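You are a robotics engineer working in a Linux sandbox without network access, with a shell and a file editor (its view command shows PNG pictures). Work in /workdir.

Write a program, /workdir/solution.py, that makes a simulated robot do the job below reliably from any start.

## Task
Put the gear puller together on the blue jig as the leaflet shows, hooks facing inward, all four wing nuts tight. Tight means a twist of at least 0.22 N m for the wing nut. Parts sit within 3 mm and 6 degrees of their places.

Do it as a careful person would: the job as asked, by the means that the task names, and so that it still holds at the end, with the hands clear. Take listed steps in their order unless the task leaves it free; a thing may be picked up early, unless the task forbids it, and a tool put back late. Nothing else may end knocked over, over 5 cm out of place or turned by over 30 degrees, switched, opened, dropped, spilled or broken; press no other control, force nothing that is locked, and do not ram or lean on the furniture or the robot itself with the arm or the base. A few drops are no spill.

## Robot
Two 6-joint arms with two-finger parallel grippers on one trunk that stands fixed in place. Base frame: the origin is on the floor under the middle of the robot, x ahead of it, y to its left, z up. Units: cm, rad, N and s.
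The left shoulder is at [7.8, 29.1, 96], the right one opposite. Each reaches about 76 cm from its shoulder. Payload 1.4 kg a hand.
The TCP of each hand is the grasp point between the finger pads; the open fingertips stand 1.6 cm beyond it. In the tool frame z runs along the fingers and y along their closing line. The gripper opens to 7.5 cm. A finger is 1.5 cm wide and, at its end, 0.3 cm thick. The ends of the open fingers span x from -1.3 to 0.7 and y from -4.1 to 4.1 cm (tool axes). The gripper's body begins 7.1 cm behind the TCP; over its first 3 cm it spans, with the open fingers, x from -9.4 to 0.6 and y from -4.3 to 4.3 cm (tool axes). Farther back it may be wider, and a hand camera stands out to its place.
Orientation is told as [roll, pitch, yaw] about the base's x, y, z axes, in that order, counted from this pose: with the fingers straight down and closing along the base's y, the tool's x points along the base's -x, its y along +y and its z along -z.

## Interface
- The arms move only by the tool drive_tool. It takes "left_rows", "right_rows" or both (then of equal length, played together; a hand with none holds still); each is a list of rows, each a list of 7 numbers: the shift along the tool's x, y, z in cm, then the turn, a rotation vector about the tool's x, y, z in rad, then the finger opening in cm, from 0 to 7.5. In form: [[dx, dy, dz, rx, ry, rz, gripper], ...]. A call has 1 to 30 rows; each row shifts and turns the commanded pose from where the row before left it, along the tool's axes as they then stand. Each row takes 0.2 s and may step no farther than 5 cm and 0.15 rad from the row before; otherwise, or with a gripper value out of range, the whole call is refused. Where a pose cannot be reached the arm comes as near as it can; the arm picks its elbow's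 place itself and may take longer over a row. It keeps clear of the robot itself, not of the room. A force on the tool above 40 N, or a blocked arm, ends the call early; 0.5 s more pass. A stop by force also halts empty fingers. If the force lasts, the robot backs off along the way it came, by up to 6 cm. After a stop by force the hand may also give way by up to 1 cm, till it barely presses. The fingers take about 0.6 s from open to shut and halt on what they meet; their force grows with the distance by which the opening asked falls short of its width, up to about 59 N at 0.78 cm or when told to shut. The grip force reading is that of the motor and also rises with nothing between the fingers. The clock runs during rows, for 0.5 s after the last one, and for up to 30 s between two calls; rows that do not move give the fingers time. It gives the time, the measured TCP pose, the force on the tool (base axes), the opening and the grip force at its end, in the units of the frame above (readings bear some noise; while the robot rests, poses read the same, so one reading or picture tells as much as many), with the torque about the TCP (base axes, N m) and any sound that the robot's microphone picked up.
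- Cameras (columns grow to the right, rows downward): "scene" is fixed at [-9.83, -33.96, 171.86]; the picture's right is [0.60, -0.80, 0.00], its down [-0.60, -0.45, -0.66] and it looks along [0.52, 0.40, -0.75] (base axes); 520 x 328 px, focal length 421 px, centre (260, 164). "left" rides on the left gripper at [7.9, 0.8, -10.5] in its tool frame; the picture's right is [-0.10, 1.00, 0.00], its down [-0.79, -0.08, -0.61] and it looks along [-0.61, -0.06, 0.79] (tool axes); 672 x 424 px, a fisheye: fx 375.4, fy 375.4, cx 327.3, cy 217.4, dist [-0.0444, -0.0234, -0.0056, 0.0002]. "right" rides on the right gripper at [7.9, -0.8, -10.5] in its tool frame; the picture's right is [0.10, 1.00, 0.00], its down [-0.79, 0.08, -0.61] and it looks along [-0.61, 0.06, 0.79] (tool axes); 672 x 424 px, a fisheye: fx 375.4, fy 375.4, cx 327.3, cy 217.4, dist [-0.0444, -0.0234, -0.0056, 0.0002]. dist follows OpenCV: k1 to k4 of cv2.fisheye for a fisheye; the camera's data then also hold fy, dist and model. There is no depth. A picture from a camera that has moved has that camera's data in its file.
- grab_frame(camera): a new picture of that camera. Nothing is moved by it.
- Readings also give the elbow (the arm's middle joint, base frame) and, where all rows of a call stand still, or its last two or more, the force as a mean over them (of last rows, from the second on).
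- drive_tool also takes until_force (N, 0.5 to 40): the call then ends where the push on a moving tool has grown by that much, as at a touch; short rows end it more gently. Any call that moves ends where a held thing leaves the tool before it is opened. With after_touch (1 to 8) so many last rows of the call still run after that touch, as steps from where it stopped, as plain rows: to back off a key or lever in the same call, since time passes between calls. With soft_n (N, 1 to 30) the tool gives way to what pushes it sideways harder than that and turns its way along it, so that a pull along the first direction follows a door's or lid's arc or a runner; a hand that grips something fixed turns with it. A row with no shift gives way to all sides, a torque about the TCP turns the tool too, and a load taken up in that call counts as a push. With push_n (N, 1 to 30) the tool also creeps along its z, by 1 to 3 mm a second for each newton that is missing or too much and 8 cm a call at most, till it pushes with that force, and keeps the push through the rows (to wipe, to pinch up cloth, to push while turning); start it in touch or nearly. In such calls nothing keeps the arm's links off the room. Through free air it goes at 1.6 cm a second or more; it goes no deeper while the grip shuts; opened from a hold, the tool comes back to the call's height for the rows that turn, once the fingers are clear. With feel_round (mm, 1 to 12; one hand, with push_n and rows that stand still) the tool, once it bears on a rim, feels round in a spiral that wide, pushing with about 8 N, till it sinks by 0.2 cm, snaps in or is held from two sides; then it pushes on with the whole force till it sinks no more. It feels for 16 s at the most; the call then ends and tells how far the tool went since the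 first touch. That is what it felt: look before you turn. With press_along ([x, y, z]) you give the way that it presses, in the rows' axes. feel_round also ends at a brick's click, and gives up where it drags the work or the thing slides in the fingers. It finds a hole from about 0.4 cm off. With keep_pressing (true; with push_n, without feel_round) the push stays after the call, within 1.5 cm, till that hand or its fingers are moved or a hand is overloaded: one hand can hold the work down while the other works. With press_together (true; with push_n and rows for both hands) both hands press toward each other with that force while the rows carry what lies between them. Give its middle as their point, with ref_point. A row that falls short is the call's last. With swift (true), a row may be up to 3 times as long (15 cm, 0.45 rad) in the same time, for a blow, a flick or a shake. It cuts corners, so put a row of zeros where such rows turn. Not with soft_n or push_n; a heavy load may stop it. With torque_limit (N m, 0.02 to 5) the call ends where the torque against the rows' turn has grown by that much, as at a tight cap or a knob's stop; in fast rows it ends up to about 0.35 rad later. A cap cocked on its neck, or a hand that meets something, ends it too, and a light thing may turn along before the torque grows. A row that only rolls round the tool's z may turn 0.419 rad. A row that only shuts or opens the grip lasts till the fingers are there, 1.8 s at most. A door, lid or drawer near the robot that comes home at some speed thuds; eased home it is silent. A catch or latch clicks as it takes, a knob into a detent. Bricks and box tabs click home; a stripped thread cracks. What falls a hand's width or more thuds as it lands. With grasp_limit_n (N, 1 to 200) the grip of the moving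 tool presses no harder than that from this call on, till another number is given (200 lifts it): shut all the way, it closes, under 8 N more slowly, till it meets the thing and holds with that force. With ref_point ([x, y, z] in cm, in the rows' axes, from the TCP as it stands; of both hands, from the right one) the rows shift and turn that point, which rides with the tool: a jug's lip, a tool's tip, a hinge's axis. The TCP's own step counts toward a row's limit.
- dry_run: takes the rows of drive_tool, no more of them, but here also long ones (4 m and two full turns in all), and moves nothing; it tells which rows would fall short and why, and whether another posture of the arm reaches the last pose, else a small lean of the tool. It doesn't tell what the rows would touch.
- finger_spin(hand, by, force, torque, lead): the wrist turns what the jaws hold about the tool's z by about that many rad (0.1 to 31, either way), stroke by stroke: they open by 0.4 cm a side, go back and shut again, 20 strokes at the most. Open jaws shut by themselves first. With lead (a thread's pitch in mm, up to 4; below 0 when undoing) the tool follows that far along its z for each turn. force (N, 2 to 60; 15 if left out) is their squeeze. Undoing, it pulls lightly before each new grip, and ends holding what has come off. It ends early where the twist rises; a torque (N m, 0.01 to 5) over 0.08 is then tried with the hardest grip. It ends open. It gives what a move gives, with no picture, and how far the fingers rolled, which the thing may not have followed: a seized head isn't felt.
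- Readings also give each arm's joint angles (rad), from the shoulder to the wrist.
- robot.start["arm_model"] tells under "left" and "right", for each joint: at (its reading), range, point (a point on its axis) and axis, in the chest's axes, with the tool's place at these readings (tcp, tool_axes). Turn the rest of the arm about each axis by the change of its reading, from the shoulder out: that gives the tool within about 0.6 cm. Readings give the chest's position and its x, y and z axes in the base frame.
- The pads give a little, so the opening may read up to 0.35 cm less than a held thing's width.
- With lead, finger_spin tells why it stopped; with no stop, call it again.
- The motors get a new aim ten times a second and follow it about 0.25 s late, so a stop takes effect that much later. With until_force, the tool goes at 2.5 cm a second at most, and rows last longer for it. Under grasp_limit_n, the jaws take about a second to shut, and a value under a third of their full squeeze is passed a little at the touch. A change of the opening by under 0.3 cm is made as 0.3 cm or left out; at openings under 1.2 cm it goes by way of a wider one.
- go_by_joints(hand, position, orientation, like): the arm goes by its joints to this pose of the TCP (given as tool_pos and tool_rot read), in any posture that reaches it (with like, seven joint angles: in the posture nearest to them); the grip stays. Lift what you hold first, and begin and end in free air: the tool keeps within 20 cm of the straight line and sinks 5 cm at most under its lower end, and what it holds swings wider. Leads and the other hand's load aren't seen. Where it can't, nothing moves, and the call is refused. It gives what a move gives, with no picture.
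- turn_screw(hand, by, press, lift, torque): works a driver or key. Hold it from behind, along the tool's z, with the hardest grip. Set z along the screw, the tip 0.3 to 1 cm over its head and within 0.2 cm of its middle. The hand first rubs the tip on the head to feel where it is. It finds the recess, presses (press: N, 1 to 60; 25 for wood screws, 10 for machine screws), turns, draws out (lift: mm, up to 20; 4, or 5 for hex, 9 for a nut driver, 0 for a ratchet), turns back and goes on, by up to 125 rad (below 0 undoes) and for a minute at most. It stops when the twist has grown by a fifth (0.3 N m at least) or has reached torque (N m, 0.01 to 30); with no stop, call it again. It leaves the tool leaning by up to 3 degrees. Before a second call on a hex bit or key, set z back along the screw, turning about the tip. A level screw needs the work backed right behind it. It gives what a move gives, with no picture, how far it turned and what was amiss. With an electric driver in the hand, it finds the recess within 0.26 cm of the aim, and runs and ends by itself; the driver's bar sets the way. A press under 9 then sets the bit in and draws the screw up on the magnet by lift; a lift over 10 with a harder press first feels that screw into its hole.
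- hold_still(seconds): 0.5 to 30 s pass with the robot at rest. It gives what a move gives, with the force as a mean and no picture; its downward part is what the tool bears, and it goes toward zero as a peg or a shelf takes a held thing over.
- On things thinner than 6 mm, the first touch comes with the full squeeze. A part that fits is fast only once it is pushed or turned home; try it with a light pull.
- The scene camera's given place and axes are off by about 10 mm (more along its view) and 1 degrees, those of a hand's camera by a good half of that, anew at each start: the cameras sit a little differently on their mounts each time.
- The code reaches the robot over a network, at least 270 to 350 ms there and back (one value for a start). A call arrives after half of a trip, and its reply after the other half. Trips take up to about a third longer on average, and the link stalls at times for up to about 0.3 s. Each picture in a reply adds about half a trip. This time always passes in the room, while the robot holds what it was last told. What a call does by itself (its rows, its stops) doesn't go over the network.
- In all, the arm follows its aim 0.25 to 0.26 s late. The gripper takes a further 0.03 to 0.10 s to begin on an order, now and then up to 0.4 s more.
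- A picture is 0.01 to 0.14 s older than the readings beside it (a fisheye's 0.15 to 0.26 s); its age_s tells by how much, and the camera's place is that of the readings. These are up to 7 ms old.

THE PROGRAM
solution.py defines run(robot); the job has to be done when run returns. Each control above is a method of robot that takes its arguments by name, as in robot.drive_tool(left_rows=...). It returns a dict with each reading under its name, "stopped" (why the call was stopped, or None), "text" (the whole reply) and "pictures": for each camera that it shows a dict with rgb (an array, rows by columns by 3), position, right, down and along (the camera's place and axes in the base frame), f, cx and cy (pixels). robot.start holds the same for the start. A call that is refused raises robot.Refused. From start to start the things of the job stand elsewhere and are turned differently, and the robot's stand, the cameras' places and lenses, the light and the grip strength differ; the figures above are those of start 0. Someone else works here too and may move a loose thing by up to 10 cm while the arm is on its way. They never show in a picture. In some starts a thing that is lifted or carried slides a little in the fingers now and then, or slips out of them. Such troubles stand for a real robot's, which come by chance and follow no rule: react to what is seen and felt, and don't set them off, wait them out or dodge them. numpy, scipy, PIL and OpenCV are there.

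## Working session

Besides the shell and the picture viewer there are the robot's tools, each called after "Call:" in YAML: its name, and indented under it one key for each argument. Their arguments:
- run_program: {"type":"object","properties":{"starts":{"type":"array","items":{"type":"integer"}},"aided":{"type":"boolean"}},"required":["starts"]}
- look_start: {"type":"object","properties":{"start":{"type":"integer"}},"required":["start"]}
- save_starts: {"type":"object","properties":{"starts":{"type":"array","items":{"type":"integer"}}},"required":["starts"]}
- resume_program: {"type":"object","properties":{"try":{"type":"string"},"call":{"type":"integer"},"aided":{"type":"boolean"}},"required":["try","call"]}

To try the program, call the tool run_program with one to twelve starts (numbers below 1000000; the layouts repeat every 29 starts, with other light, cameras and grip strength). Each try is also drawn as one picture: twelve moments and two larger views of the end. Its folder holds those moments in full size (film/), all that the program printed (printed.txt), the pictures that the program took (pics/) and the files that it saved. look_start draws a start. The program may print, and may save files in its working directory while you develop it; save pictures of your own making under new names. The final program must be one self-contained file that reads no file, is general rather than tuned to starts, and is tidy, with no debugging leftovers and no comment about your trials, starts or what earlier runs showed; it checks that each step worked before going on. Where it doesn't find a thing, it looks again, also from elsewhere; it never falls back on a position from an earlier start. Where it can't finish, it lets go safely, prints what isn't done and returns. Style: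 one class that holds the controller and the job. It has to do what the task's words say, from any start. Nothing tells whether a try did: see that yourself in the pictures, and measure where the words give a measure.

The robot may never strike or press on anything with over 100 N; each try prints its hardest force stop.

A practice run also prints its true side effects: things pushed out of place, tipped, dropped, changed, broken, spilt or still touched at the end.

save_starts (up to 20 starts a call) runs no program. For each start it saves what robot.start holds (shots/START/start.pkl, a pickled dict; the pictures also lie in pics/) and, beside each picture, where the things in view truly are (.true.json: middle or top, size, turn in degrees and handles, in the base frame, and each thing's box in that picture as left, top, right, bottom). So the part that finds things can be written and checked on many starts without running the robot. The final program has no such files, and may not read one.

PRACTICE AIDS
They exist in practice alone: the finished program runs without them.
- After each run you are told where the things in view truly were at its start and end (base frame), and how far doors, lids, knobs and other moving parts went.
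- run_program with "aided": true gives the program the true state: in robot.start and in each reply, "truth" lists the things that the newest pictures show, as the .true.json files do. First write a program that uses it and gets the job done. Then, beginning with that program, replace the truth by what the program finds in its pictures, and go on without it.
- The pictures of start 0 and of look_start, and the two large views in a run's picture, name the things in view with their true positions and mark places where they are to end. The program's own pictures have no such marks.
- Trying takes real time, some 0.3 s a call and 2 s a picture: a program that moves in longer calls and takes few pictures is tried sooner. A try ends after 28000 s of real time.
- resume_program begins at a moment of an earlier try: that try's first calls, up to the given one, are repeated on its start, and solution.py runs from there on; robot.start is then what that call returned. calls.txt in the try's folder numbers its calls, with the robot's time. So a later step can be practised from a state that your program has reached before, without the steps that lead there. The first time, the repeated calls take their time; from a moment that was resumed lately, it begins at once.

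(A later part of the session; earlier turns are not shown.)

```bash
cd /workdir; grep -vE "identify|review|slot" runs/031_start42/log.txt | head -60
```

```text
100 boards [[0.66, 0.73], [0.35, 0.71]]
ready [41.28  0.74 75.  ]
105 refit yoke 0.76 [ -0.3   0.9   0.9 | -0.1   0.1  -0.1]
114 reach 1.75 [  0.3   1.3   2.1 |  0.2  -0.1  -0.2]
115 shut 1.31 1.36 55.60
117 held yoke 0.68 [  0.3  -0.9   0.5 | -1.4  -0.2  -0.2] 1.36
133 refit nut 0.68 [  0.1  -0.9   0.2 | -0.8   0.3  -0.8]
136 reach 0.85 [ -1.0  -0.5   0.1 | -0.0   0.0   0.2]
137 shut 1.88 1.78 55.10
139 held nut 0.69 [ -0.1  -0.3   0.9 | -0.2  -0.6   0.8] 1.78
164 refit bolt 0.73 [  0.6  -0.0  -0.1 | -0.1  -0.1   3.6]
172 reach 1.20 [  0.0   0.5  -1.6 | -0.6   0.2  -0.1]
173 shut 1.00 0.83 55.40
175 held bolt 0.68 [  0.2  -0.5   0.1 | -1.2  -0.7   1.0] 0.83
179 held bolt 0.69 [ -0.7   0.5   0.2 |  0.5   0.6   0.3] 0.83
179 jig 0.88 [  0.1   0.5   0.7]
180 aimed [  1.2   0.2  11.4 | -0.3   0.1  -0.1]
181 tap [ -0.4   0.9   5.6 |  0.0   0.5   0.4]
   text None ["right joints allow a turn about the tool's z of: [1.745, -2.443]", 'the right tool went since the first touch: [0.02, 0.04, 0.01]']
182 felt [ -2.9   2.8   5.7 | -0.7   0.6  -0.0]
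RESULT bolt feel False 20.6 [  0.2   1.8   6.1 | -0.6   0.6  -2.7] off [  0.3   1.5   0.0] -0.04
186 held bolt 0.68 [  0.0   0.0   0.2 | -0.2  -0.4   0.4] 0.83
186 jig 0.88 [  0.5  -0.5   1.0]
189 aimed [ -2.4   0.2  11.7 | -0.2  -0.4   0.1]
192 tap [  0.9   2.2   5.1 |  4.5  -6.1   0.1] u [  8.4   5.5   0.0]
193 dragged [ -0.2   1.4   3.9 |  4.7  -6.3  -0.1]
194 levelled [ -2.0   1.4  -0.0 | -0.4   0.2  -1.0]
RESULT bolt drag True 12.0 [ -0.7   2.0  -0.0 | -0.4   0.2   1.3] off [  1.3   0.7   0.0] 0.04
197 held bolt 0.70 [ -0.0   0.0   0.2 |  0.1   0.1   0.2] 0.83
197 jig 0.87 [  1.1  -0.6   1.5]
199 aimed [  0.9   0.7   9.9 |  0.0   0.1   0.5]
200 tap [ -2.6   1.2   0.1 | -0.5   0.4   0.3]
RESULT bolt feel direct 2.5 [ -1.1   1.5   0.1 | -0.5   0.4   2.6] off [  1.5   0.3   0.0] 0.04
203 held bolt 0.71 [  0.1   0.0   0.0 |  0.2  -0.3  -0.4] 0.83
203 jig 0.87 [  0.5   0.1   1.8]
206 aimed [ -1.0   0.4  11.8 |  0.3  -0.0   0.2]
209 tap [ -0.4   2.3   1.2 |  3.9  -6.0   0.2] u [  8.8   4.8   0.0]
210 dragged [ -1.7   2.1  -0.8 |  4.1  -6.2  -0.0]
211 levelled [ -1.3   2.0  -0.9 | -0.3  -0.1  -1.2]
RESULT bolt drag True 12.4 [ -0.3   0.9  -0.9 | -0.3  -0.1  -3.5] off [  1.0  -1.1   0.0] -0.04
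214 held bolt 0.69 [ -0.1   0.1   0.1 |  0.3   0.2  -0.1] 0.83
214 jig 0.87 [  1.1   0.2   1.6]
217 aimed [ -0.8  -0.4  12.0 | -0.5   0.2  -0.2]
218 tap [ -1.1  -1.7   0.2 | -0.9   0.3  -0.4]
RESULT bolt feel direct 2.5 [ -0.1  -0.5   0.2 | -0.9   0.4   1.9] off [  1.0   1.1   0.0] 0.04
221 held bolt 0.72 [ -0.0  -0.0   0.0 | -0.0  -0.1   0.1] 0.83
221 jig 0.86 [  0.4   0.0   1.3]
222 aimed [ -0.6   0.6   9.7 | -0.1  -0.1   0.2]
226 tap [  1.6   1.5   1.3 |  3.5  -6.8   0.0] u [  8.7   4.8   0.0]
227 dragged [  0.7   0.4  -0.0 |  3.5  -7.2  -0.4]
228 levelled [  2.0   0.0  -0.6 |  0.1   0.0  -1.4]
RESULT bolt drag True 13.5 [  0.5   0.2  -0.6 |  0.1   0.0  -3.7] off [ -1.5   0.2   0.0] -0.04
231 held bolt 0.68 [ -0.1   0.1   0.0 |  0.1   0.1   0.1] 0.83
231 jig 0.87 [  1.9   1.4   2.5]
234 aimed [ -0.5   0.8   7.5 | -0.5  -0.1   0.1]
235 tap [ -0.3  -1.5   1.0 | -0.9   0.4  -0.3]
RESULT bolt feel direct 2.5 [ -1.7  -1.1   1.0 | -0.9   0.4   2.0] off [ -1.4   0.5   0.0] 0.04
238 held bolt 0.68 [ -0.0  -0.1   0.0 | -0.2  -0.0   0.4] 0.83
238 jig 0.87 [  0.5   0.2   1.4]
241 aimed [ -3.0   0.5   6.7 | -0.1   0.3   0.5]
```

```bash
cd /workdir; ls runs | tail -30; for s in 29 32 33 37 42 48 51 53; do echo "== $s"; grep -E "^#####|STATE" runs/029_start$s/log.txt | awk '/STATE/{n=$3} /####/{printf "%s:%s n%s t%d c%s | ", $3,$4,n,$6,$8}'; echo; done
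```

```text
025_start25
025_start26
025_start27
025_start28
026_start21
027_start0
027_start13
027_start22
027_start8
028_start13
028_start21
028_start22
029_start29
029_start32
029_start33
029_start37
029_start42
029_start48
029_start51
029_start53
030_start29
030_start42
030_start48
030_start51
030_start53
031_start29
031_start42
031_start48
031_start51
031_start53
== 29
0:bolt n100 t164 c41 | 1:bolt n151 t279 c46 | 2:bolt n260 t488 c53 | 3:bolt n307 t573 c55 | 4:link n450 t862 c63 | 5:link n470 t896 c64 | 6:yoke n494 t937 c65 | 7:jaw n538 t1019 c68 | 8:jaw n560 t1056 c69 | 9:link n579 t1088 c70 | 10:link n631 t1179 c74 | 11:washer n654 t1219 c74 | 12:washer n697 t1301 c76 | 13:washer n812 t1514 c82 | 
== 32
0:bolt n98 t163 c36 | 1:bolt n164 t294 c39 | 2:bolt n223 t414 c41 | 3:bolt n244 t449 c42 | 4:link n274 t506 c43 | 5:link n1201 t2185 c242 | 6:yoke n1226 t2228 c243 | 7:jaw n1256 t2284 c246 | 8:jaw n1393 t2523 c268 | 9:link n1435 t2598 c270 | 10:link n1556 t2809 c296 | 
== 33
0:bolt n104 t196 c40 | 1:bolt n153 t287 c46 | 2:bolt n204 t390 c60 | 3:bolt n268 t517 c77 | 4:link n798 t1640 c304 | 5:link n823 t1679 c305 | 6:yoke n847 t1719 c305 | 7:jaw n891 t1803 c311 | 8:jaw n913 t1841 c312 | 9:link n943 t1891 c313 | 10:link n967 t1931 c316 | 11:washer n1021 t2026 c319 | 12:washer n1041 t2060 c321 | 13:washer n1071 t2108 c323 | 14:washer n1102 t2161 c324 | 15:nut n1142 t2237 c327 | 
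== 37
0:bolt n84 t132 c35 | 1:bolt n150 t267 c41 | 2:bolt n173 t300 c42 | 3:bolt n220 t388 c55 | 4:link n270 t480 c64 | 5:link n348 t616 c71 | 6:yoke n377 t661 c72 | 7:jaw n403 t709 c73 | 
== 42
0:bolt n100 t176 c38 | 1:bolt n182 t363 c52 | 2:bolt n207 t406 c53 | 3:bolt n243 t475 c55 | 4:link n321 t623 c62 | 5:link n552 t1063 c99 | 6:yoke n576 t1105 c100 | 7:jaw n599 t1148 c103 | 8:jaw n624 t1195 c104 | 9:link n646 t1231 c105 | 10:link n700 t1327 c109 | 11:washer n727 t1371 c109 | 12:washer n754 t1417 c111 | 13:washer n841 t1587 c114 | 14:washer n898 t1693 c124 | 15:nut n941 t1779 c128 | 
== 48
0:bolt n98 t164 c35 | 1:bolt n124 t236 c36 | 2:bolt n149 t276 c38 | 3:bolt n275 t514 c43 | 4:link n422 t792 c57 | 5:link n440 t823 c58 | 6:yoke n460 t859 c59 | 7:jaw n491 t915 c61 | 8:jaw n535 t989 c64 | 9:link n897 t1717 c79 | 10:link n919 t1755 c80 | 11:washer n943 t1795 c81 | 12:washer n965 t1833 c83 | 13:washer n994 t1881 c85 | 14:washer n1018 t1923 c88 | 
== 51
0:bolt n100 t174 c36 | 1:bolt n155 t300 c42 | 2:bolt n194 t370 c43 | 3:bolt n217 t410 c45 | 4:link n241 t452 c48 | 5:link n262 t485 c49 | 6:yoke n288 t528 c50 | 7:jaw n315 t576 c52 | 8:jaw n529 t957 c59 | 9:link n557 t1004 c60 | 10:link n577 t1040 c61 | 11:washer n601 t1078 c62 | 12:washer n631 t1132 c64 | 13:washer n652 t1167 c66 | 14:washer n673 t1203 c68 | 15:nut n696 t1245 c72 | 16:nut n817 t1541 c76 | 
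== 53
0:bolt n100 t171 c36 | 1:bolt n156 t298 c40 | 2:bolt n182 t346 c41 | 3:bolt n210 t397 c42 | 4:link n256 t489 c44 | 5:link n304 t574 c48 | 6:yoke n327 t615 c49 | 7:jaw n381 t720 c54 | 8:jaw n410 t772 c55 | 9:link n434 t816 c56 | 10:link n522 t983 c63 | 11:washer n548 t1027 c64 | 12:washer n622 t1171 c72 | 13:washer n649 t1223 c74 | 14:washer n709 t1335 c85 | 
```

```bash
cd /workdir; awk '/seat 15/{f=1} f' runs/029_start29/log.txt | grep -vE "identify|review|slot| jig " | head -90 | cut -c1-200
```

```text
(no output)
```

```bash
cd /workdir; awk '/seat 15/{f=1} f' runs/029_start51/log.txt | grep -vE "identify|review|slot| jig " | head -150 | cut -c1-170
```

```text
######## seat 15 nut t 1245.7 cpu 72
696 === move nut nut right True 0.39 [37.5, -40.9, 74.7] 15.01 1.88 1245.70
699 refit nut 0.78 [  0.1   0.2  -0.0 | -0.0  -0.1   0.3]
704 reach 0.70 [  0.0  -0.2  -0.9 |  0.8  -0.0   0.1]
706 shut 1.88 1.76 51.90
708 held nut 0.63 [ -0.5  -0.6   0.6 | -1.0  -0.4  -0.6] 1.76
712 held nut 0.67 [  0.2  -0.2   0.2 |  1.3  -0.2   0.8] 1.76
715 aimed [ -1.7   1.8  14.7 |  0.0  -1.0  -0.1]
716 tap [  0.7  -0.7   7.1 | -0.2  -0.9  -0.1]
717 twisted [  0.3   0.1   5.7 | -2.2   1.5 -179.8]
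719 wobble 0.09
723 nut 0.70 [  0.4   0.3   7.9 |  0.2  -0.1 119.1] off [  1.4  -0.0  -0.7 | -0.8   1.2  -0.5]
723 stroke 0 right 12 1.88 0.80 15.39
725 swung 0.30 [ -0.4  -0.6   0.1 |  0.3   0.3   0.0]
726 shut 1.88 1.78 30.20
727 twisted True 0.12 [0.06, -0.1, 0.07] [  1.1  -0.8  -1.3 | -0.6   0.7 -179.7]
730 nut 0.72 [  0.3   0.2   7.2 |  0.0   0.1 -60.8] off [ -1.1  -0.0  -1.7 |  0.3  -0.1  -0.3]
730 stroke 1 right 12 1.88 0.80 15.22
733 swung 0.50 [  0.4   0.7  -0.9 | -0.2   0.3   0.0]
734 shut 1.88 1.78 30.00
735 twisted True 0.11 [0.09, -0.05, 0.08] [ -1.4   1.6  -1.1 | -1.5   1.5 -179.6]
738 nut 0.72 [  0.1   0.1   6.5 |  0.1  -0.1 119.4] off [ -0.5  -0.7  -1.6 | -0.6   0.9  -0.1]
738 stroke 2 right 12 1.88 0.80 15.23
742 swung 0.82 [ -0.4   0.5   1.4 | -0.5   0.1  -0.4]
743 shut 1.88 1.78 30.70
744 twisted True 0.13 [0.1, 0.01, 0.08] [ -0.6   0.7  -0.8 | -1.3   1.2 -179.5]
748 nut 0.73 [  0.2   0.2   5.6 |  0.0   0.0 -59.3] off [ -0.0   0.6  -2.1 |  0.6  -0.8   0.7]
748 stroke 3 right 12 1.88 0.80 15.25
750 swung 0.32 [ -0.4  -0.7   0.0 |  0.1   0.1   0.0]
751 shut 1.88 1.78 30.20
752 twisted True 0.15 [0.01, -0.04, 0.09] [  0.6  -1.1  -1.3 | -0.8   0.6 -179.5]
755 nut 0.75 [  0.0   0.1   5.2 |  0.1  -0.1 120.9] off [  0.8  -0.1  -1.1 | -0.5   0.2  -0.4]
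755 stroke 4 right 12 1.88 0.80 15.22
759 swung 1.54 [ -0.9  -0.7  -2.2 |  0.4   1.3   0.8]
760 shut 1.88 1.78 30.30
761 twisted True 0.10 [0.07, -0.01, 0.08] [  0.7  -2.0  -1.0 |  0.3  -1.0 -179.4]
764 nut 0.74 [  0.0   0.1   4.5 | -0.0   0.1 -57.9] off [ -0.6   0.3  -1.6 |  0.4   0.9   0.3]
764 stroke 5 right 12 1.88 0.80 15.07
768 swung 1.32 [  0.7   0.4   1.8 | -0.2   0.3  -0.7]
769 shut 1.88 1.78 30.60
770 twisted True 0.09 [0.07, -0.05, 0.12] [  0.7  -1.6  -1.0 | -0.6   0.5 -179.8]
774 nut 0.73 [  0.0   0.0   3.8 |  0.2  -0.1 121.8] off [  0.6  -0.6  -1.9 | -0.3   0.2  -0.8]
774 stroke 6 right 12 1.88 0.80 15.08
776 swung 0.83 [ -0.7   0.1  -1.1 |  0.3   0.1   0.5]
777 shut 1.88 1.78 30.40
778 twisted True 0.11 [0.1, -0.06, 0.1] [  0.5  -2.7  -1.0 | -0.1   0.7 -179.7]
781 nut 0.74 [  0.0   0.1   3.1 |  0.1  -0.0 -57.8] off [ -1.3   1.2  -2.4 |  0.3  -0.4  -0.3]
781 stroke 7 right 12 1.88 0.80 14.98
783 swung 0.73 [  0.5   1.8   1.0 | -0.1  -0.1  -0.7]
784 shut 1.88 1.78 30.40
785 twisted True 0.11 [0.13, -0.06, 0.08] [ -0.1  -1.7  -1.4 | -0.8   0.6 -179.7]
788 nut 0.68 [  0.1   0.1   2.2 |  0.1  -0.1 122.6] off [  0.8  -0.7  -1.5 | -0.6   0.5  -0.1]
788 stroke 8 right 12 1.88 0.80 15.01
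791 swung 0.74 [  0.1   0.6  -1.2 | -0.2   0.1  -0.0]
792 shut 1.88 1.78 30.20
794 twisted True 0.11 [0.07, -0.02, 0.09] [ -0.0  -1.4  -1.5 | -0.8   1.1 -179.7]
798 nut 0.71 [  0.1   0.2   1.5 | -0.2   0.0 -56.4] off [ -1.0   0.5  -1.4 |  0.3  -0.9   0.6]
798 stroke 9 right 12 1.88 0.80 14.90
800 swung 0.95 [ -1.5   0.5  -1.1 | -0.4   0.0  -0.1]
801 shut 1.88 1.78 30.60
803 twisted True 0.10 [0.08, -0.05, 0.11] [  0.3  -0.8  -1.1 | -0.8   0.8 -179.7]
806 nut 0.70 [ -0.0   0.1   0.9 |  0.0   0.1 123.6] off [  0.6   0.1  -1.6 | -0.3   0.8  -0.7]
806 stroke 10 right 12 1.88 0.80 14.86
809 swung 0.69 [ -0.7  -1.7  -0.4 |  0.2   0.1   0.6]
810 shut 1.88 1.78 29.90
812 twisted True 0.48 [-0.17, 0.29, 0.54] [ -0.5   3.4  -0.6 | -0.2   0.3 -177.0]
813 proof 0.56 [-0.24, 0.2, 0.59] [  0.2   2.7  -0.4 | -0.5   0.2 -179.0]
816 nut 0.70 [  0.1   0.2   0.3 |  0.3   0.1 153.3] off [  1.4  -1.0  -1.7 |  0.5   0.2 -151.4]
STATE s16 817
######## seat 16 nut t 1541.9 cpu 76
817 === move nut nut right True 4.42 [21.1, -45.5, 73.9] 15.01 1.88 1541.90
820 refit nut 0.79 [  0.3   0.9   0.1 | -0.1  -0.0   0.3]
822 reach 0.39 [  0.2   0.0  -0.5 | -0.2   0.2   0.2]
823 shut 1.88 1.80 51.60
825 held nut 0.48 [ -0.2   0.8   0.6 |  4.5   0.9  -6.0] 1.80
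829 held nut 0.69 [ -0.1   0.8   0.5 |  0.3  -1.0  -2.8] 1.80
832 aimed [  0.5  -0.7  11.3 | -0.1   1.1   0.0]
833 tap [ -1.2   3.6   7.5 |  0.3   1.3   0.3]
834 tap [  0.9   0.4   7.6 |  0.1   1.3   0.0]
835 tap [  0.5   1.0   7.9 |  0.2   1.3   0.0]
836 tap [ -1.7   2.8   7.5 |  0.1   1.5   0.3]
837 twisted [  1.8  -1.9   6.5 |  2.9  -0.9 -179.2]
839 wobble 0.03
843 nut 0.71 [  0.1   0.2   8.3 | -0.1   0.1 -16.3] off [ -0.9   0.4  -0.2 | -0.3   1.9  -1.7]
843 stroke 0 right 12 1.88 1.30 15.07
845 swung 0.56 [ -0.7   0.0   1.1 |  0.3  -0.1  -0.4]
846 shut 1.88 1.78 31.20
847 twisted True 0.10 [0.1, -0.02, 0.11] [ -1.3   2.2  -1.0 | -0.6   1.0 -179.3]
850 nut 0.75 [  0.1   0.2   7.6 |  0.4   0.1 164.8] off [ -1.4   1.0  -0.8 |  0.7   0.2   0.3]
850 stroke 1 right 12 1.88 1.30 15.19
852 swung 0.70 [ -1.2  -0.4   1.4 |  0.2  -0.3   0.7]
853 shut 1.88 1.78 30.20
854 twisted True 0.12 [0.09, -0.02, 0.11] [  0.0  -1.6  -1.2 | -0.9   0.2 -179.5]
857 nut 0.74 [  0.0   0.1   6.9 | -0.0   0.1 -14.2] off [  0.6  -0.2  -0.8 |  0.1  -0.3   0.4]
857 stroke 2 right 12 1.88 1.30 14.96
861 swung 1.31 [ -1.5  -2.1  -1.6 |  0.5   0.3  -0.2]
862 shut 1.88 1.78 30.90
863 twisted True 0.11 [0.06, -0.01, 0.07] [ -3.1   1.7  -0.7 | -1.4   1.1 -179.2]
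867 nut 0.73 [ -0.1   0.1   6.2 |  0.2   0.0 167.1] off [ -2.4   1.6  -1.1 |  0.4   1.0   0.5]
867 stroke 3 right 12 1.88 1.30 14.96
869 swung 0.95 [  0.7  -2.0  -0.2 |  0.3   0.8  -0.0]
870 shut 1.88 1.76 30.90
871 twisted True 0.08 [0.06, 0.0, 0.11] [ -2.2   0.3  -0.9 | -0.8   0.2 -179.4]
874 nut 0.73 [ -0.0   0.0   5.4 | -0.0   0.2 -12.1] off [  1.8  -0.4  -0.3 | -0.0  -0.4   0.0]
874 stroke 4 right 12 1.88 1.30 15.09
878 swung 1.63 [ -0.5  -0.8   2.7 |  0.4  -0.8  -0.2]
879 shut 1.88 1.78 30.60
880 twisted True 0.06 [0.05, 0.02, 0.09] [ -1.2  -0.5  -0.8 | -0.7   0.9 -179.7]
883 nut 0.73 [ -0.0   0.0   4.5 |  0.4  -0.0 168.5] off [ -0.5  -0.6  -0.6 |  0.5   0.2   0.4]
883 stroke 5 right 12 1.88 1.30 15.14
886 swung 0.59 [ -1.2  -0.7  -0.6 |  0.0   0.7  -0.0]
887 shut 1.88 1.78 30.50
888 twisted True 0.06 [0.05, -0.02, 0.1] [ -0.6  -0.0  -1.4 | -0.2   0.9 -179.7]
892 nut 0.72 [ -0.1  -0.1   3.8 |  0.1   0.2 -11.1] off [ -0.0  -0.2  -0.4 | -0.5   0.1   0.1]
892 stroke 6 right 12 1.88 1.30 15.19
896 swung 1.21 [ -1.5  -0.3  -1.5 | -0.2   0.8   0.7]
897 shut 1.88 1.76 30.70
898 twisted True 0.09 [0.04, 0.02, 0.08] [ -2.5   0.8  -1.1 | -1.2   0.2 -179.3]
901 nut 0.74 [ -0.0   0.0   3.2 |  0.3  -0.1 170.1] off [ -1.8   0.3  -0.5 | -0.2   0.4   0.5]
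901 stroke 7 right 12 1.88 1.30 15.21
903 swung 0.59 [  0.1  -1.4  -0.3 |  0.5  -0.3  -0.1]
904 shut 1.88 1.78 30.80
905 twisted True 0.08 [0.12, -0.04, 0.07] [ -3.4   0.8  -1.4 | -1.8   0.7 -179.4]
908 nut 0.78 [  0.0   0.1   2.3 | -0.0   0.2  -8.8] off [  2.2   0.2  -0.7 | -0.2  -0.8   0.6]
908 stroke 8 right 12 1.88 1.30 15.12
912 swung 3.29 [ -1.9   3.6   5.6 | -0.8  -0.0   0.5]
912 !! trouble the fingers did not get round a nut
920 nut 0.73 [  0.3  -0.2   1.8 |  0.1   0.2  -9.0] off [  0.5  -1.7  -1.8 |  0.1   0.1  -0.4]
922 nut 0.69 [  0.0  -0.1   2.2 |  0.1   0.0  -8.8] off [ -0.3   0.0   0.4 | -0.1  -0.1   0.2]
922 stroke 0 right 12 1.88 1.30 14.88
926 swung 0.94 [  0.8   1.4  -1.1 | -0.7   0.4   0.3]
927 shut 1.88 1.78 31.10
929 twisted True 0.10 [0.08, 0.0, 0.07] [ -1.1  -1.9  -1.3 | -1.0   0.1 -179.6]
932 nut 0.67 [ -0.0  -0.1   1.5 |  0.2  -0.1 170.9] off [ -0.7  -0.6   0.3 | -0.2   0.7  -0.7]
932 stroke 1 right 12 1.88 1.30 14.95
934 swung 0.74 [  1.3   1.1   0.8 | -0.3  -0.5   0.1]
935 shut 1.88 1.76 30.00
937 twisted True 0.08 [0.06, 0.03, 0.07] [ -2.2  -0.4  -1.5 | -1.3   0.4 -179.6]
940 nut 0.71 [ -0.0   0.1   0.7 |  0.0   0.1  -7.2] off [  1.3   0.3  -0.3 | -0.0  -0.8   1.4]
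940 stroke 2 right 12 1.88 2.30 20.13
943 swung 0.61 [ -0.8  -0.6   1.1 | -0.3   0.2   0.2]
944 shut 1.88 1.78 30.20
!! 945 drive_tool stopped in row 28 (right hand): the torque grew by the amount asked; the commanded pose is now the measured one []
946 twisted False -0.15 [-0.03, -0.07, 0.09] [ -1.2  -0.9  -0.5 | -0.8  -0.9 -134.9]
947 proof 0.36 [-0.06, -0.15, 0.41] [ -1.2  -1.0  -0.6 | -1.4  -1.2 -138.0]
948 proof 0.38 [-0.05, -0.22, 0.46] [ -2.0  -0.4  -0.9 | -1.8  -2.0 -140.9]
949 proof 0.41 [0.11, -0.3, 0.47] [ -1.8  -0.9  -0.7 | -2.1  -2.3 -143.7]
950 proof 0.41 [-0.03, -0.21, 0.53] [ -2.6  -0.2  -0.7 | -2.5  -3.0 -146.4]
954 nut 0.67 [ -0.1  -0.0   0.1 |  0.0  -0.1 -158.4] off [ -1.8   2.1  -1.0 | -2.1   2.0  -4.9]
954 stroke 3 right 12 4.28 2.50 9.80
```

```bash
cd /workdir; for s in 29 32 33 37 42 48 51 53; do echo "== $s"; grep -E "!!" runs/029_start$s/log.txt | grep -v "torque grew" | sed -E 's/^(!! )?[0-9]+ //' | cut -c1-110 | sort | uniq -c | sort -rn | head -14; done; grep -n "slipped" runs/029_start*/log.txt | grep -v nut | head
```

```text
== 29
      2 !! trouble no washer is at hand
      2 !! trouble a washer would not go into its place
      2 !! trouble a washer is not on its seat
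      2 !! trouble a bolt would not go into its place
      1 !! trouble no way was found to bring a washer to its place
== 32
      5 !! trouble no way was found to bring a link to its place
      1 drive_tool stopped in row 9 (right hand): the arm was blocked; the commanded pose is now the measured one []
      1 drive_tool stopped in row 11 (right hand): the held thing left the tool; the commanded pose is now the measure
      1 drive_tool stopped in row 10 (right hand): the arm was blocked; the commanded pose is now the measured one []
      1 !! trouble a link would not go into its place
      1 !! trouble a link slipped
      1 !! trouble a link is not where it was
      1 !! trouble a jaw was missed
== 33
     24 !! trouble a nut slipped
     14 drive_tool stopped in row 5 (left hand): the held thing left the tool; the commanded pose is now the measured 
      9 !! trouble a pose is out of reach
      5 drive_tool stopped in row 7 (left hand): the held thing left the tool; the commanded pose is now the measured 
      2 drive_tool stopped in row 4 (left hand): the held thing left the tool; the commanded pose is now the measured 
      2 !! trouble the fingers did not get round a nut
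      2 !! trouble no way was found to bring a bolt to its place
      2 !! trouble a nut did not get tight
      1 go_by_joints stopped (left hand): the held thing left the tool; the commanded pose is now the measured one []
      1 drive_tool stopped in row 9 (left hand): the held thing left the tool; the commanded pose is now the measured 
      1 drive_tool stopped in row 6 (left hand): the held thing left the tool; the commanded pose is now the measured 
      1 !! trouble a nut was missed
== 37
      3 !! trouble no jaw is at hand
      1 !! trouble the fingers did not get round a jaw
      1 !! trouble a jaw sits wrongly in the fingers
== 42
     28 !! trouble a pose is out of reach
      9 !! trouble the fingers did not get round a link
      2 !! trouble the arm was stopped
      1 drive_tool stopped in row 3 (left hand): the force on the tool passed its limit at 40 N (the readings are from
      1 drive_tool stopped in row 2 (left hand): the held thing left the tool; the commanded pose is now the measured 
      1 !! trouble a washer is not on its seat
== 48
      3 !! trouble no washer is at hand
      3 !! trouble a jaw would not go into its place
      2 !! trouble a jaw slipped
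      2 !! trouble a bolt would not go into its place
      1 drive_tool stopped in row 6 (left hand): the held thing left the tool; the commanded pose is now the measured 
      1 drive_tool stopped in row 5 (left hand): the held thing left the tool; the commanded pose is now the measured 
      1 !! trouble a washer would not go into its place
      1 !! trouble a washer is not where it was
      1 !! trouble a bolt sits wrongly in the fingers
== 51
     25 !! trouble a nut slipped
     11 drive_tool stopped in row 5 (left hand): the held thing left the tool; the commanded pose is now the measured 
      8 drive_tool stopped in row 5 (right hand): the held thing left the tool; the commanded pose is now the measured
      4 !! trouble the fingers did not get round a nut
      1 go_by_joints stopped (left hand): the held thing left the tool; the commanded pose is now the measured one []
      1 drive_tool stopped in row 9 (left hand): the held thing left the tool; the commanded pose is now the measured 
      1 drive_tool stopped in row 7 (right hand): the held thing left the tool; the commanded pose is now the measured
      1 drive_tool stopped in row 4 (left hand): the held thing left the tool; the commanded pose is now the measured 
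      1 drive_tool stopped in row 3 (left hand): the held thing left the tool; the commanded pose is now the measured 
      1 drive_tool stopped in row 10 (left hand): the held thing left the tool; the commanded pose is now the measured
      1 !! trouble a jaw would not go into its place
== 53
      2 !! trouble no way was found to bring a washer to its place
      2 !! trouble a washer is not where it was
      1 !! trouble no washer is at hand
      1 !! trouble a washer sits wrongly in the fingers
      1 !! trouble a link is not where it was
runs/029_start32/log.txt:223:315 !! trouble a link slipped
runs/029_start48/log.txt:415:505 !! trouble a jaw slipped
runs/029_start48/log.txt:628:771 !! trouble a jaw slipped
```

```bash
cd /workdir; cat dev/plansim.py; cat dev/far.py | head -40; cat dev/det.py; cat dev/pic.py; cat dev/lib.py
```

```text
exec(open('/workdir/dev/data.py').read())
import os
FULL=os.environ.get('FULL')
def sim(s):
    j=job(s); t=time.time(); out=[]
    pass
    for seat in j.seats:
        for n in range(7):
            try: m=j.next_move(seat)
            except Failed as e:
                out.append(f'FAIL[{seat.kind}{seat.pose[0,3]:.0f}]')
                for p in j.parts:
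                    if j.suits(p,seat):
                        g=grips_of(p.kind); T=p.pose@g.tools; st=np.array([j.strain(a,T) for a in j.arms]); hc=j.hold_costs(p,[p.pose],2,1.2)
                        out.append(f"<{p.pose[:3,3].round(1)} up{p.pose[2,2]:.2f} yaw{np.degrees(heading(p.pose)):.0f} reach{np.isfinite(st).sum(1)} ok{np.isfinite(hc).sum((0,2))} seat{np.isfinite(j.seat_goals(p,seat)[1]).sum((0,2))}>")
                p=next((p for p in j.parts if j.suits(p,seat)),None)
                if p: p.seat=seat; p.pose=j.jig.pose@seat.pose
                seat.part=p or 1; break
            T=m.pose@m.tool; p=m.part
            tag=f"{p.kind[0]}{'' if m.seat else '~'}{m.arm.name[0].upper()}{np.degrees(np.arcsin(-T[2,0])):.0f}"+(f"/{np.degrees(np.arcsin(T[2,1])):.0f}" if abs(T[2,1])>.1 else '')+('H' if m.width==.7 else 'T' if m.width>4 else '')+('^' if p.pose[2,2]<.5 and p.kind!='jaw' else '')+(f"({m.cost:.0f})" if m.cost>5 else '')
            out.append(tag); p.pose=m.pose
            if KINDS[p.kind].topple and p.pose[2,2]>.5: p.pose=level(*p.pose[:2,3],j.heights[cell_of(p.pose[:3,3])],heading(p.pose)) if not m.seat else p.pose
            if m.seat: p.seat=seat; seat.part=p; break
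        else: out.append('LOOP')
    print(s,j.jig.pose[:2,3].round(0),f'{time.time()-t:.0f}s',' '.join(o for o in out if FULL or '(' in o or '<' in o or 'FAIL' in o or '~' in o),flush=True)
if __name__=='__main__':
    t=time.time(); print({k:len(grips_of(k).costs) for k in KINDS},time.time()-t)
    for s in sys.argv[1:]: sim(int(s))
exec(open('/workdir/dev/data.py').read())
for s in map(int,sys.argv[1:]):
    j=job(s); p=next(p for p in j.parts if p.kind=='bolt'); seat=j.seats[0]; g=grips_of('bolt')
    goals,costs=j.seat_goals(p,seat)
    T=np.array([x.pose for x in goals])[:,None]@g.tools; out={}
    for ai,a in enumerate(j.arms):
        q=postures(a,frame(1.2*Z)@T,0.1); q0=postures(a,T,0.1)
        for gi,k in zip(*np.nonzero(np.isfinite(costs[:,ai]))):
            t=round(np.degrees(np.arcsin(-T[gi,k,2,0]))); b=min(q[gi,k,2],q0[gi,k,2])+a.error[2]-STRAIGHT
            if g.widths[k]<2 and b>out.get((a.name[0],t),(0,))[0]: out[a.name[0],t]=(round(float(b),2),round(float(costs[gi,ai,k]),1))
    print(s,(j.jig.pose@seat.pose)[:3,3].round(1),{k:v for k,v in sorted(out.items()) if k[1]>=15})
exec(open('/workdir/dev/data.py').read())
def mosaic(j,V,sc=0.125):
    c=j.jig.pose[:3,3]
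    xs,ys=np.arange(c[0]+32,c[0]-28,-sc),np.arange(c[1]+56,c[1]-62,-sc)
    cells=np.stack(np.meshgrid(xs,ys,[75.0],indexing='ij'),-1)[:,:,0]
    im=np.zeros(cells.shape,np.uint8); best=np.full(cells.shape[:2],1e9)
    for v in V:
        at=pixels_of(v,cells); d=np.linalg.norm(cells-v.pose[:3,3],axis=-1)+1e9*(sample(v.usable,at,cv2.INTER_NEAREST)==0)
        d=np.linalg.norm((cells-v.pose[:3,3])[...,:2],axis=-1)+d*0.3
        m=d<best; im[m]=(255*(sample(v.raw,at)[m]/255)**0.75)[:,::-1]; best[m]=d[m]
    px=lambda p:np.round(np.c_[(ys[0]-p[:,1])/sc,(xs[0]-p[:,0])/sc]).astype(int)
    for t in j.fixtures+j.parts:
        col={'bolt':(0,255,0),'nut':(255,0,255),'jaw':(0,255,255),'yoke':(255,255,0)}.get(t.kind,(255,255,255))
        for pr in t.shape.prisms[:1 if t in j.fixtures else 9]:
            cv2.polylines(im,[cv2.convexHull(px(carry(t.pose,pr.corners)).astype(np.int32))],True,col,1)
    b,h=j.boxes[-4]; cv2.polylines(im,[px(carry(b,[(-h[0],-h[1],-13),(-h[0],h[1],-13)])).astype(np.int32)],False,(0,0,255),1)
    return im
NAMES={'link bolt':'bolt','wing nut':'nut','puller link':'link','brass washer':'washer','puller jaw':'jaw','puller yoke':'yoke'}
def run(s,verbose=False):
    j,V,T=survey(s); t=time.time(); notes=[]
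    j.note=lambda *a:notes.append(' '.join(map(str,a)))
    for v in V[4:20]:
        f=j.jig_fit(v,0.3)
        if f: j.sightings.append(Item(arm=v.arm,joints=v.joints,camera=inverse(f.pose)@v.pose,doubt=f.doubt+np.diag(np.repeat([0.06,0.002],3)**2)))
    j.sharpen(V); j.chart(V); t1=time.time(); j.find_parts(V); t2=time.time()
    out=f'{s}: t {t1-t:.0f}+{t2-t1:.0f} n{len(j.sightings)} '+notes[0]+' missing '+str({k:j.missing(k) for k in KINDS if j.missing(k)})
    for tr in T:
        k=NAMES.get(tr['name'])
        if k:
            ds=[(np.linalg.norm((carry(p.pose,(p.shape.cloud.min(0)+p.shape.cloud.max(0))/2)-tr['centre'])*(1,1,3)),p) for p in j.parts if p.kind==k]
            d,p=min(ds,key=lambda x:x[0],default=(99,None))
            tilt=p and np.degrees(np.arccos(p.pose[2,2]))
            if d>4.5 or abs(tilt-tr['tilt'])>8: out+=f"\n   ?? {k} {tr['centre']} t{tr['tilt']} d={d:.1f} tilt={tilt}"
    out+='\n   '+' '.join(f"{k}:"+','.join('%.2f'%p.merit for p in j.parts if p.kind==k) for k in KINDS)
    print(out,flush=True)
    if verbose: print('\n'.join(n for n in notes if n.startswith('ident')))
    cv2.imwrite(f'/workdir/tmp/det{s}.png',mosaic(j,V))
    pickle.dump(dict(errors=[a.error for a in j.arms],fixtures=[f.pose for f in j.fixtures],parts=[(p.kind,p.pose,p.sway) for p in j.parts],boxes=j.boxes,top=j.top,heights=j.heights),open(f'/workdir/tmp/det{s}.pkl','wb'))
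    return j,V
if __name__=='__main__':
    cv2.setNumThreads(1)
    for s in sys.argv[1:]: run(int(s),len(sys.argv)<4)
"""pic.py RUN call[,call..] [w] [scale] [overlay] : crops round the fingertips"""
exec(open('/workdir/dev/lib.py').read())
import os
w=int(sys.argv[2]) if len(sys.argv)>2 else 160; sc=int(sys.argv[3]) if len(sys.argv)>3 else 3; ov=len(sys.argv)>4
ims=[];tags=[];D={}
for spec in sys.argv[1].split(','):
    if ':' in spec: run,spec=spec.split(':')
    if run not in D: D[run]=loadrun(run)
    e=min(D[run]['pics'],key=lambda e:abs(e['n']-int(spec))); v=viewof(e)
    v.raw=(255*(v.raw/255)**0.7).astype(np.uint8)
    A=make_arm(e['h'],pickle.load(open('/workdir/shots/0/start.pkl','rb'))); A.error=e['error']; T=tool_at(A,e['q'])
    th=[(KINDS[k].shape,p if g is None else T@g) for k,p,g,s in e['parts']]
    im=draw(v,(th if sys.argv[4]=='all' else [(KINDS[t.kind].shape,e['jig']@t.pose) for t in seats() if t.kind in sys.argv[4].split(',')]) if ov else [],th if ov and sys.argv[4]=='all' else [],sc)
    x=int(np.clip(int(os.environ.get("CX",335))-w/2,0,672-w)); h=min(424,w*4//5); y=int(np.clip(int(os.environ.get('CY',215))-h/2,0,424-h))
    ims.append(cv2.rotate(im[y*sc:(y+h)*sc,x*sc:(x+w)*sc],cv2.ROTATE_180)); tags.append(f"{run} #{e['n']} {e.get('tag','')}")
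mont(ims,'/workdir/tmp/a.png',max(1,1400//(w*sc)),1,tags)
import sys,glob,pickle,time
for f in sorted(glob.glob('/workdir/src/[a-y]_*.py')): _src=globals().get('_src','')+open(f).read()
open('/workdir/tmp/_all.py','w').write(_src); exec(compile(_src,'/workdir/tmp/_all.py','exec')); del _src
sys.path.insert(0,'/workdir/dev')
from mont import mont
np.set_printoptions(precision=3,suppress=True,linewidth=200)
def draw(view,things,others=(),s=2,img=None,col=(0,255,0)):
    im=cv2.resize(np.clip(view.raw[:,:,::-1] if hasattr(view,'raw') else view.rgb[:,:,::-1],0,255).astype(np.uint8),None,fx=s,fy=s,interpolation=cv2.INTER_CUBIC) if img is None else img
    for shape,pose in things:
      for u in pixels_of(view,carry(pose,shape.points[outline(view,shape,pose,others)])):
        x,y=np.round((u+0.5)*s-0.5).astype(int); im[y,x]=col
        if s>=3: im[y:y+2,x:x+2]=col
    return im
def crop(view,im,p,w,h,s):
    u=pixels_of(view,p); x=int(np.clip(u[0]-w/2,0,672-w));y=int(np.clip(u[1]-h/2,0,424-h))
    return cv2.rotate(im[y*s:(y+h)*s,x*s:(x+w)*s],cv2.ROTATE_180)
def loadrun(run):
    d=pickle.load(open(glob.glob(f'/workdir/runs/{run}/log.pkl')[0],'rb'))
    d['pics']=[e for e in d['log'] if e['kind']=='pic']
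    return d
def rgb(e): return cv2.imdecode(e['pic']['rgb'],1)
def viewof(e,pose=None):
    p=dict(e['pic']);p['rgb']=rgb(e); v=make_view(p,e['pose'] if pose is None else pose); v.raw=p['rgb']; v.opening=e['op']; v.joints=e['q']; return v
```

```bash
cd /workdir; cat dev/data.py; ls tmp/*.pkl | head -50; python3 dev/far.py 8 9 10 25 27 3 18 2>&1 | cut -c1-400
```

```text
exec(open('/workdir/dev/lib.py').read())
RUNS={int(r.split('start')[1]):r.split('/')[-1] for r in sorted(glob.glob('/workdir/runs/02[345]_*'))}
def survey(s):
    run=RUNS[s]; d=loadrun(run); j=Assembler(Item(start=d['start'])); A={a.name:a for a in j.arms}
    (j.arms[0].error,j.arms[1].error),j.jig.pose=pickle.load(open(f'/workdir/runs/{run}/cal.pkl','rb'))
    j.note=lambda *a:None
    views=[];T={}
    for e in d['pics']:
        p=dict(e['pic']);p['rgb']=rgb(e); v=j.view_of(A[e['h']],p,e['q'],e['op']); v.raw=p['rgb']; v.tag=e.get('tag'); views.append(v)
        for t in e['truth'] or (): T[(t['name'],tuple(np.round(np.array(t['centre'])/1.0)))]=t
    return j,views,list(T.values())
def job(s,views=False):
    """a job with the detector's saved findings"""
    if views: j,V,T=survey(s)
    else: j=Assembler(Item(start=pickle.load(open(f'/workdir/shots/{s}/start.pkl','rb')))) if 0 else Assembler(Item(start=loadrun(RUNS[s])['start'])); V=None
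    d=pickle.load(open(f'/workdir/tmp/det{s}.pkl','rb')); j.note=lambda *a:None
    for a,e in zip(j.arms,d['errors']): a.error=e
    j.jig.pose=d['fixtures'][0]; j.fixtures[1:]=[Item(kind=k,shape=sh,pose=p) for (k,sh),p in zip(BOARDS.items(),d['fixtures'][1:])]
    j.parts=[Item(kind=k,shape=KINDS[k].shape,pose=p,sway=w,grip=None,seat=None,merit=0.6) for k,p,w in d['parts']]
    j.boxes,j.top,j.heights=j.stand+d['boxes'][-4:],d['top'],d['heights']; j.leaflet=d['boxes'][-4][0]
    for v in V or (): v.pose,v.tool=j.camera(v.arm,v.joints),tool_at(v.arm,v.joints)
    return (j,V) if views else j
tmp/G.pkl
tmp/ba.pkl
tmp/body.pkl
tmp/cal_008_start19.pkl
tmp/cal_008_start4.pkl
tmp/cal_009_start13.pkl
tmp/cal_009_start5.pkl
tmp/det0.pkl
tmp/det1.pkl
tmp/det10.pkl
tmp/det11.pkl
tmp/det12.pkl
tmp/det13.pkl
tmp/det14.pkl
tmp/det15.pkl
tmp/det16.pkl
tmp/det17.pkl
tmp/det18.pkl
tmp/det19.pkl
tmp/det2.pkl
tmp/det20.pkl
tmp/det21.pkl
tmp/det23.pkl
tmp/det25.pkl
tmp/det26.pkl
tmp/det27.pkl
tmp/det28.pkl
tmp/det3.pkl
tmp/det4.pkl
tmp/det5.pkl
tmp/det6.pkl
tmp/det7.pkl
tmp/det8.pkl
tmp/det9.pkl
8 [64.3 15.1 75.6] {('l', 30): (0.49, 2.1), ('l', 35): (0.76, 1.0), ('l', 40): (0.95, 1.9), ('l', 45): (1.11, 1.9), ('l', 50): (1.24, 2.4), ('l', 55): (1.35, 3.6)}
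9 [58.3 -5.3 75.6] {('l', 35): (0.35, 6.9), ('l', 40): (0.67, 2.9), ('l', 45): (0.87, 3.2), ('l', 50): (1.03, 3.7), ('l', 55): (1.15, 4.5), ('r', 25): (0.52, 1.7), ('r', 30): (0.78, 0.8), ('r', 35): (0.97, 1.5), ('r', 40): (1.13, 1.9), ('r', 45): (1.27, 1.9), ('r', 50): (1.38, 2.9), ('r', 55): (1.48, 3.5)}
10 [ 59.7 -11.3  75.6] {('l', 50): (0.57, 3.4), ('l', 55): (0.77, 6.1), ('r', 20): (0.31, 6.5), ('r', 25): (0.66, 1.1), ('r', 30): (0.88, 1.2), ('r', 35): (1.06, 1.0), ('r', 40): (1.2, 1.9), ('r', 45): (1.33, 2.4), ('r', 50): (1.45, 2.4), ('r', 55): (1.54, 3.5)}
25 [60.2 -9.3 75.6] {('l', 45): (0.34, 6.8), ('l', 50): (0.64, 2.6), ('l', 55): (0.82, 4.5), ('r', 25): (0.49, 1.3), ('r', 30): (0.76, 0.7), ('r', 35): (0.95, 1.5), ('r', 40): (1.11, 1.9), ('r', 45): (1.25, 2.4), ('r', 50): (1.37, 2.4), ('r', 55): (1.47, 3.6)}
27 [55.4 15.9 75.6] {('l', 15): (0.77, 2.2), ('l', 20): (0.97, 2.7), ('l', 25): (1.14, 3.3), ('l', 30): (1.28, 2.8), ('l', 35): (1.41, 3.3), ('l', 40): (1.53, 3.9), ('l', 45): (1.64, 4.6), ('l', 50): (1.74, 3.4), ('l', 55): (1.82, 3.7), ('r', 45): (0.28, 8.7), ('r', 50): (0.61, 3.8), ('r', 55): (0.8, 5.6)}
3 [55.3  8.2 75.6] {('l', 15): (0.44, 2.2), ('l', 20): (0.73, 0.7), ('l', 25): (0.94, 0.5), ('l', 30): (1.11, 0.7), ('l', 35): (1.26, 1.0), ('l', 40): (1.39, 1.4), ('l', 45): (1.5, 2.4), ('l', 50): (1.61, 2.4), ('l', 55): (1.7, 6.1), ('r', 35): (0.47, 1.9), ('r', 40): (0.73, 1.9), ('r', 45): (0.92, 2.4), ('r', 50): (1.07, 2.9), ('r', 55): (1.19, 3.5)}
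18 [53.7 26.1 75.6] {('l', 15): (1.07, 0.6), ('l', 20): (1.23, 0.2), ('l', 25): (1.36, 1.0), ('l', 30): (1.49, 1.2), ('l', 35): (1.61, 1.0), ('l', 40): (1.72, 1.4), ('l', 45): (1.82, 1.9), ('l', 50): (1.91, 2.4), ('l', 55): (1.99, 6.0)}
```

```bash
cd /workdir; (FULL=1 python3 dev/plansim.py 8 9 10 25 > tmp/p1.txt 2>&1 &  FULL=1 python3 dev/plansim.py 27 3 18 13 > tmp/p2.txt 2>&1; wait); cat tmp/p1.txt tmp/p2.txt | cut -c1-500
```

```text
{'bolt': 2244, 'link': 252, 'washer': 1512, 'nut': 604, 'jaw': 1086, 'yoke': 2764} 1.5120995044708252
8 [56. 15.] 30s y~L15(6) bL35 bL25 b~R25 bL5 b~L-38^(9) bL5 l~R30(8) lL35 lR45 yL20 j~L45(34) jL40(18) jL5 l~R35(8) lL35 lR45 wL35 wL35 wL45(5) wR40 nL40 nL40 n~R5 nL10 nL45
9 [51. -5.] 17s y~R37/-32(12) bR30 bR30 bR30 bR5 l~R15(7) lL35 lR15 yR25 j~L5(10) jR45(6) jL25 l~R15(7) lL35 lR20 wR30 wR30 wR15 wR5 nR40 nL40 nR15 nR40
10 [ 52. -11.] 20s bR25 bR25 bR10 bR45 l~R10(8) lL45 lR15 y~L10(5) yR-5 j~L10(18) jR15(15) jR40 l~R15(9) lL45 lR25 wR30 wR25 wR10 wR5 nR35 nR30 nR10T nR30T
25 [52. -9.] 22s j~L45(35) bR30 bR25 bR10 b~R35T^(17) b~R-38^(9) bR5 l~R20(8) lL45 lR20 y~L14/-24(11) yL24/16 jR20(16) jL35 l~R25(9) lL40 lR25 wR30 wR30 wR15 wR5 nR40 nR30 nR15 nR5
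{'bolt': 2244, 'link': 252, 'washer': 1512, 'nut': 604, 'jaw': 1086, 'yoke': 2764} 1.530583143234253
27 [48. 16.] 20s bL15 bL30 bL5 bL20 l~R20(5) lL10 lR35 yL30/8 jL-5 jL5 l~R25(6) lL10 lR35 wL20 wL30 wL40 wR25 nL15 nL-0 n~R5 nL5 n~R-33T^(13) nR35
3 [48.  8.] 16s bL20 bR40 bR25 bR40 l~R20(5) lL15 lR20 yL20 jL-25 jL5 l~R20(6) lL15 lR25 wL35 wR40 wR30 wR15 nL25 nL35 nR40 n~R-33T^(14) nR15
18 [46. 26.] 15s n~L5 bL5 bL5 bL20 bR45 lL25 lL30 yL5/8 jL25(6) jL5 lL40 l~R25(6) lL10 wL10 wL5 wL10 wL25 nL10 nL5 nL40 nL40(5)
13 [41.  1.] 35s y~R20(6) n~R40(5) bR20 bR20 bR10 b~R53^(10) bR5 l~R10(6) lL10 lR5 yR20 jL25 jL5 l~R5(7) lL15 lR10 wR20 wR20 wR10 wR5 nL20 nL-0 n~R0T^(17) n~L-33T^(13) nL5 nR-35(10)
```

```bash
cd /workdir; awk '/seat 7/{f=1} f' runs/029_start37/log.txt | grep -vE "identify|review|slot| jig " | head -50 | cut -c1-170
```

```text
######## seat 7 jaw t 709.8 cpu 73
403 === move jaw jaw left False 34.11 [70.0, 43.8, 75.6] 40.54 2.59 709.80
406 refit jaw 0.68 [  0.3  -3.3   0.6 | -0.2  -0.3   0.2]
415 reach 0.94 [ -0.7  -0.8   0.6 |  0.7  -0.7  -0.0]
416 shut 2.59 2.54 58.40
418 held jaw 0.81 [ -0.1   1.6   1.8 |  3.0  -0.8  -0.1] 2.52
436 === move jaw jaw left True 18.14 [40.8, 68.4, 74.5] 40.72 0.85 763.90
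439 refit jaw 0.88 [  0.5  -0.5   0.5 |  0.5  -0.0   1.1]
446 reach 1.67 [ -0.2  -1.9  -2.1 |  1.3   1.2   0.4]
448 shut 0.85 0.81 59.30
450 held jaw 0.27 [  1.5  -0.3  -5.5 | -0.2   1.7   0.3] 0.81
450 !! trouble a jaw sits wrongly in the fingers
471 !! trouble no jaw is at hand
507 === move jaw jaw left True 19.61 [41.5, 69.4, 74.5] 40.10 0.85 870.70
510 refit jaw 0.85 [  2.3  -1.1   0.6 |  0.5  -0.5   1.7]
517 reach 4.95 [ -5.5  -4.0  -3.2 |  1.5   0.0   0.0]
517 !! trouble the fingers did not get round a jaw
525 !! trouble no jaw is at hand
597 !! trouble no jaw is at hand
END 1044.8 cpu 125.099883444
```

```bash
cd /workdir; CY=212 python3 dev/pic.py 029_start37:406,418,439,450 672 1 all
```

```text
(no output)
```

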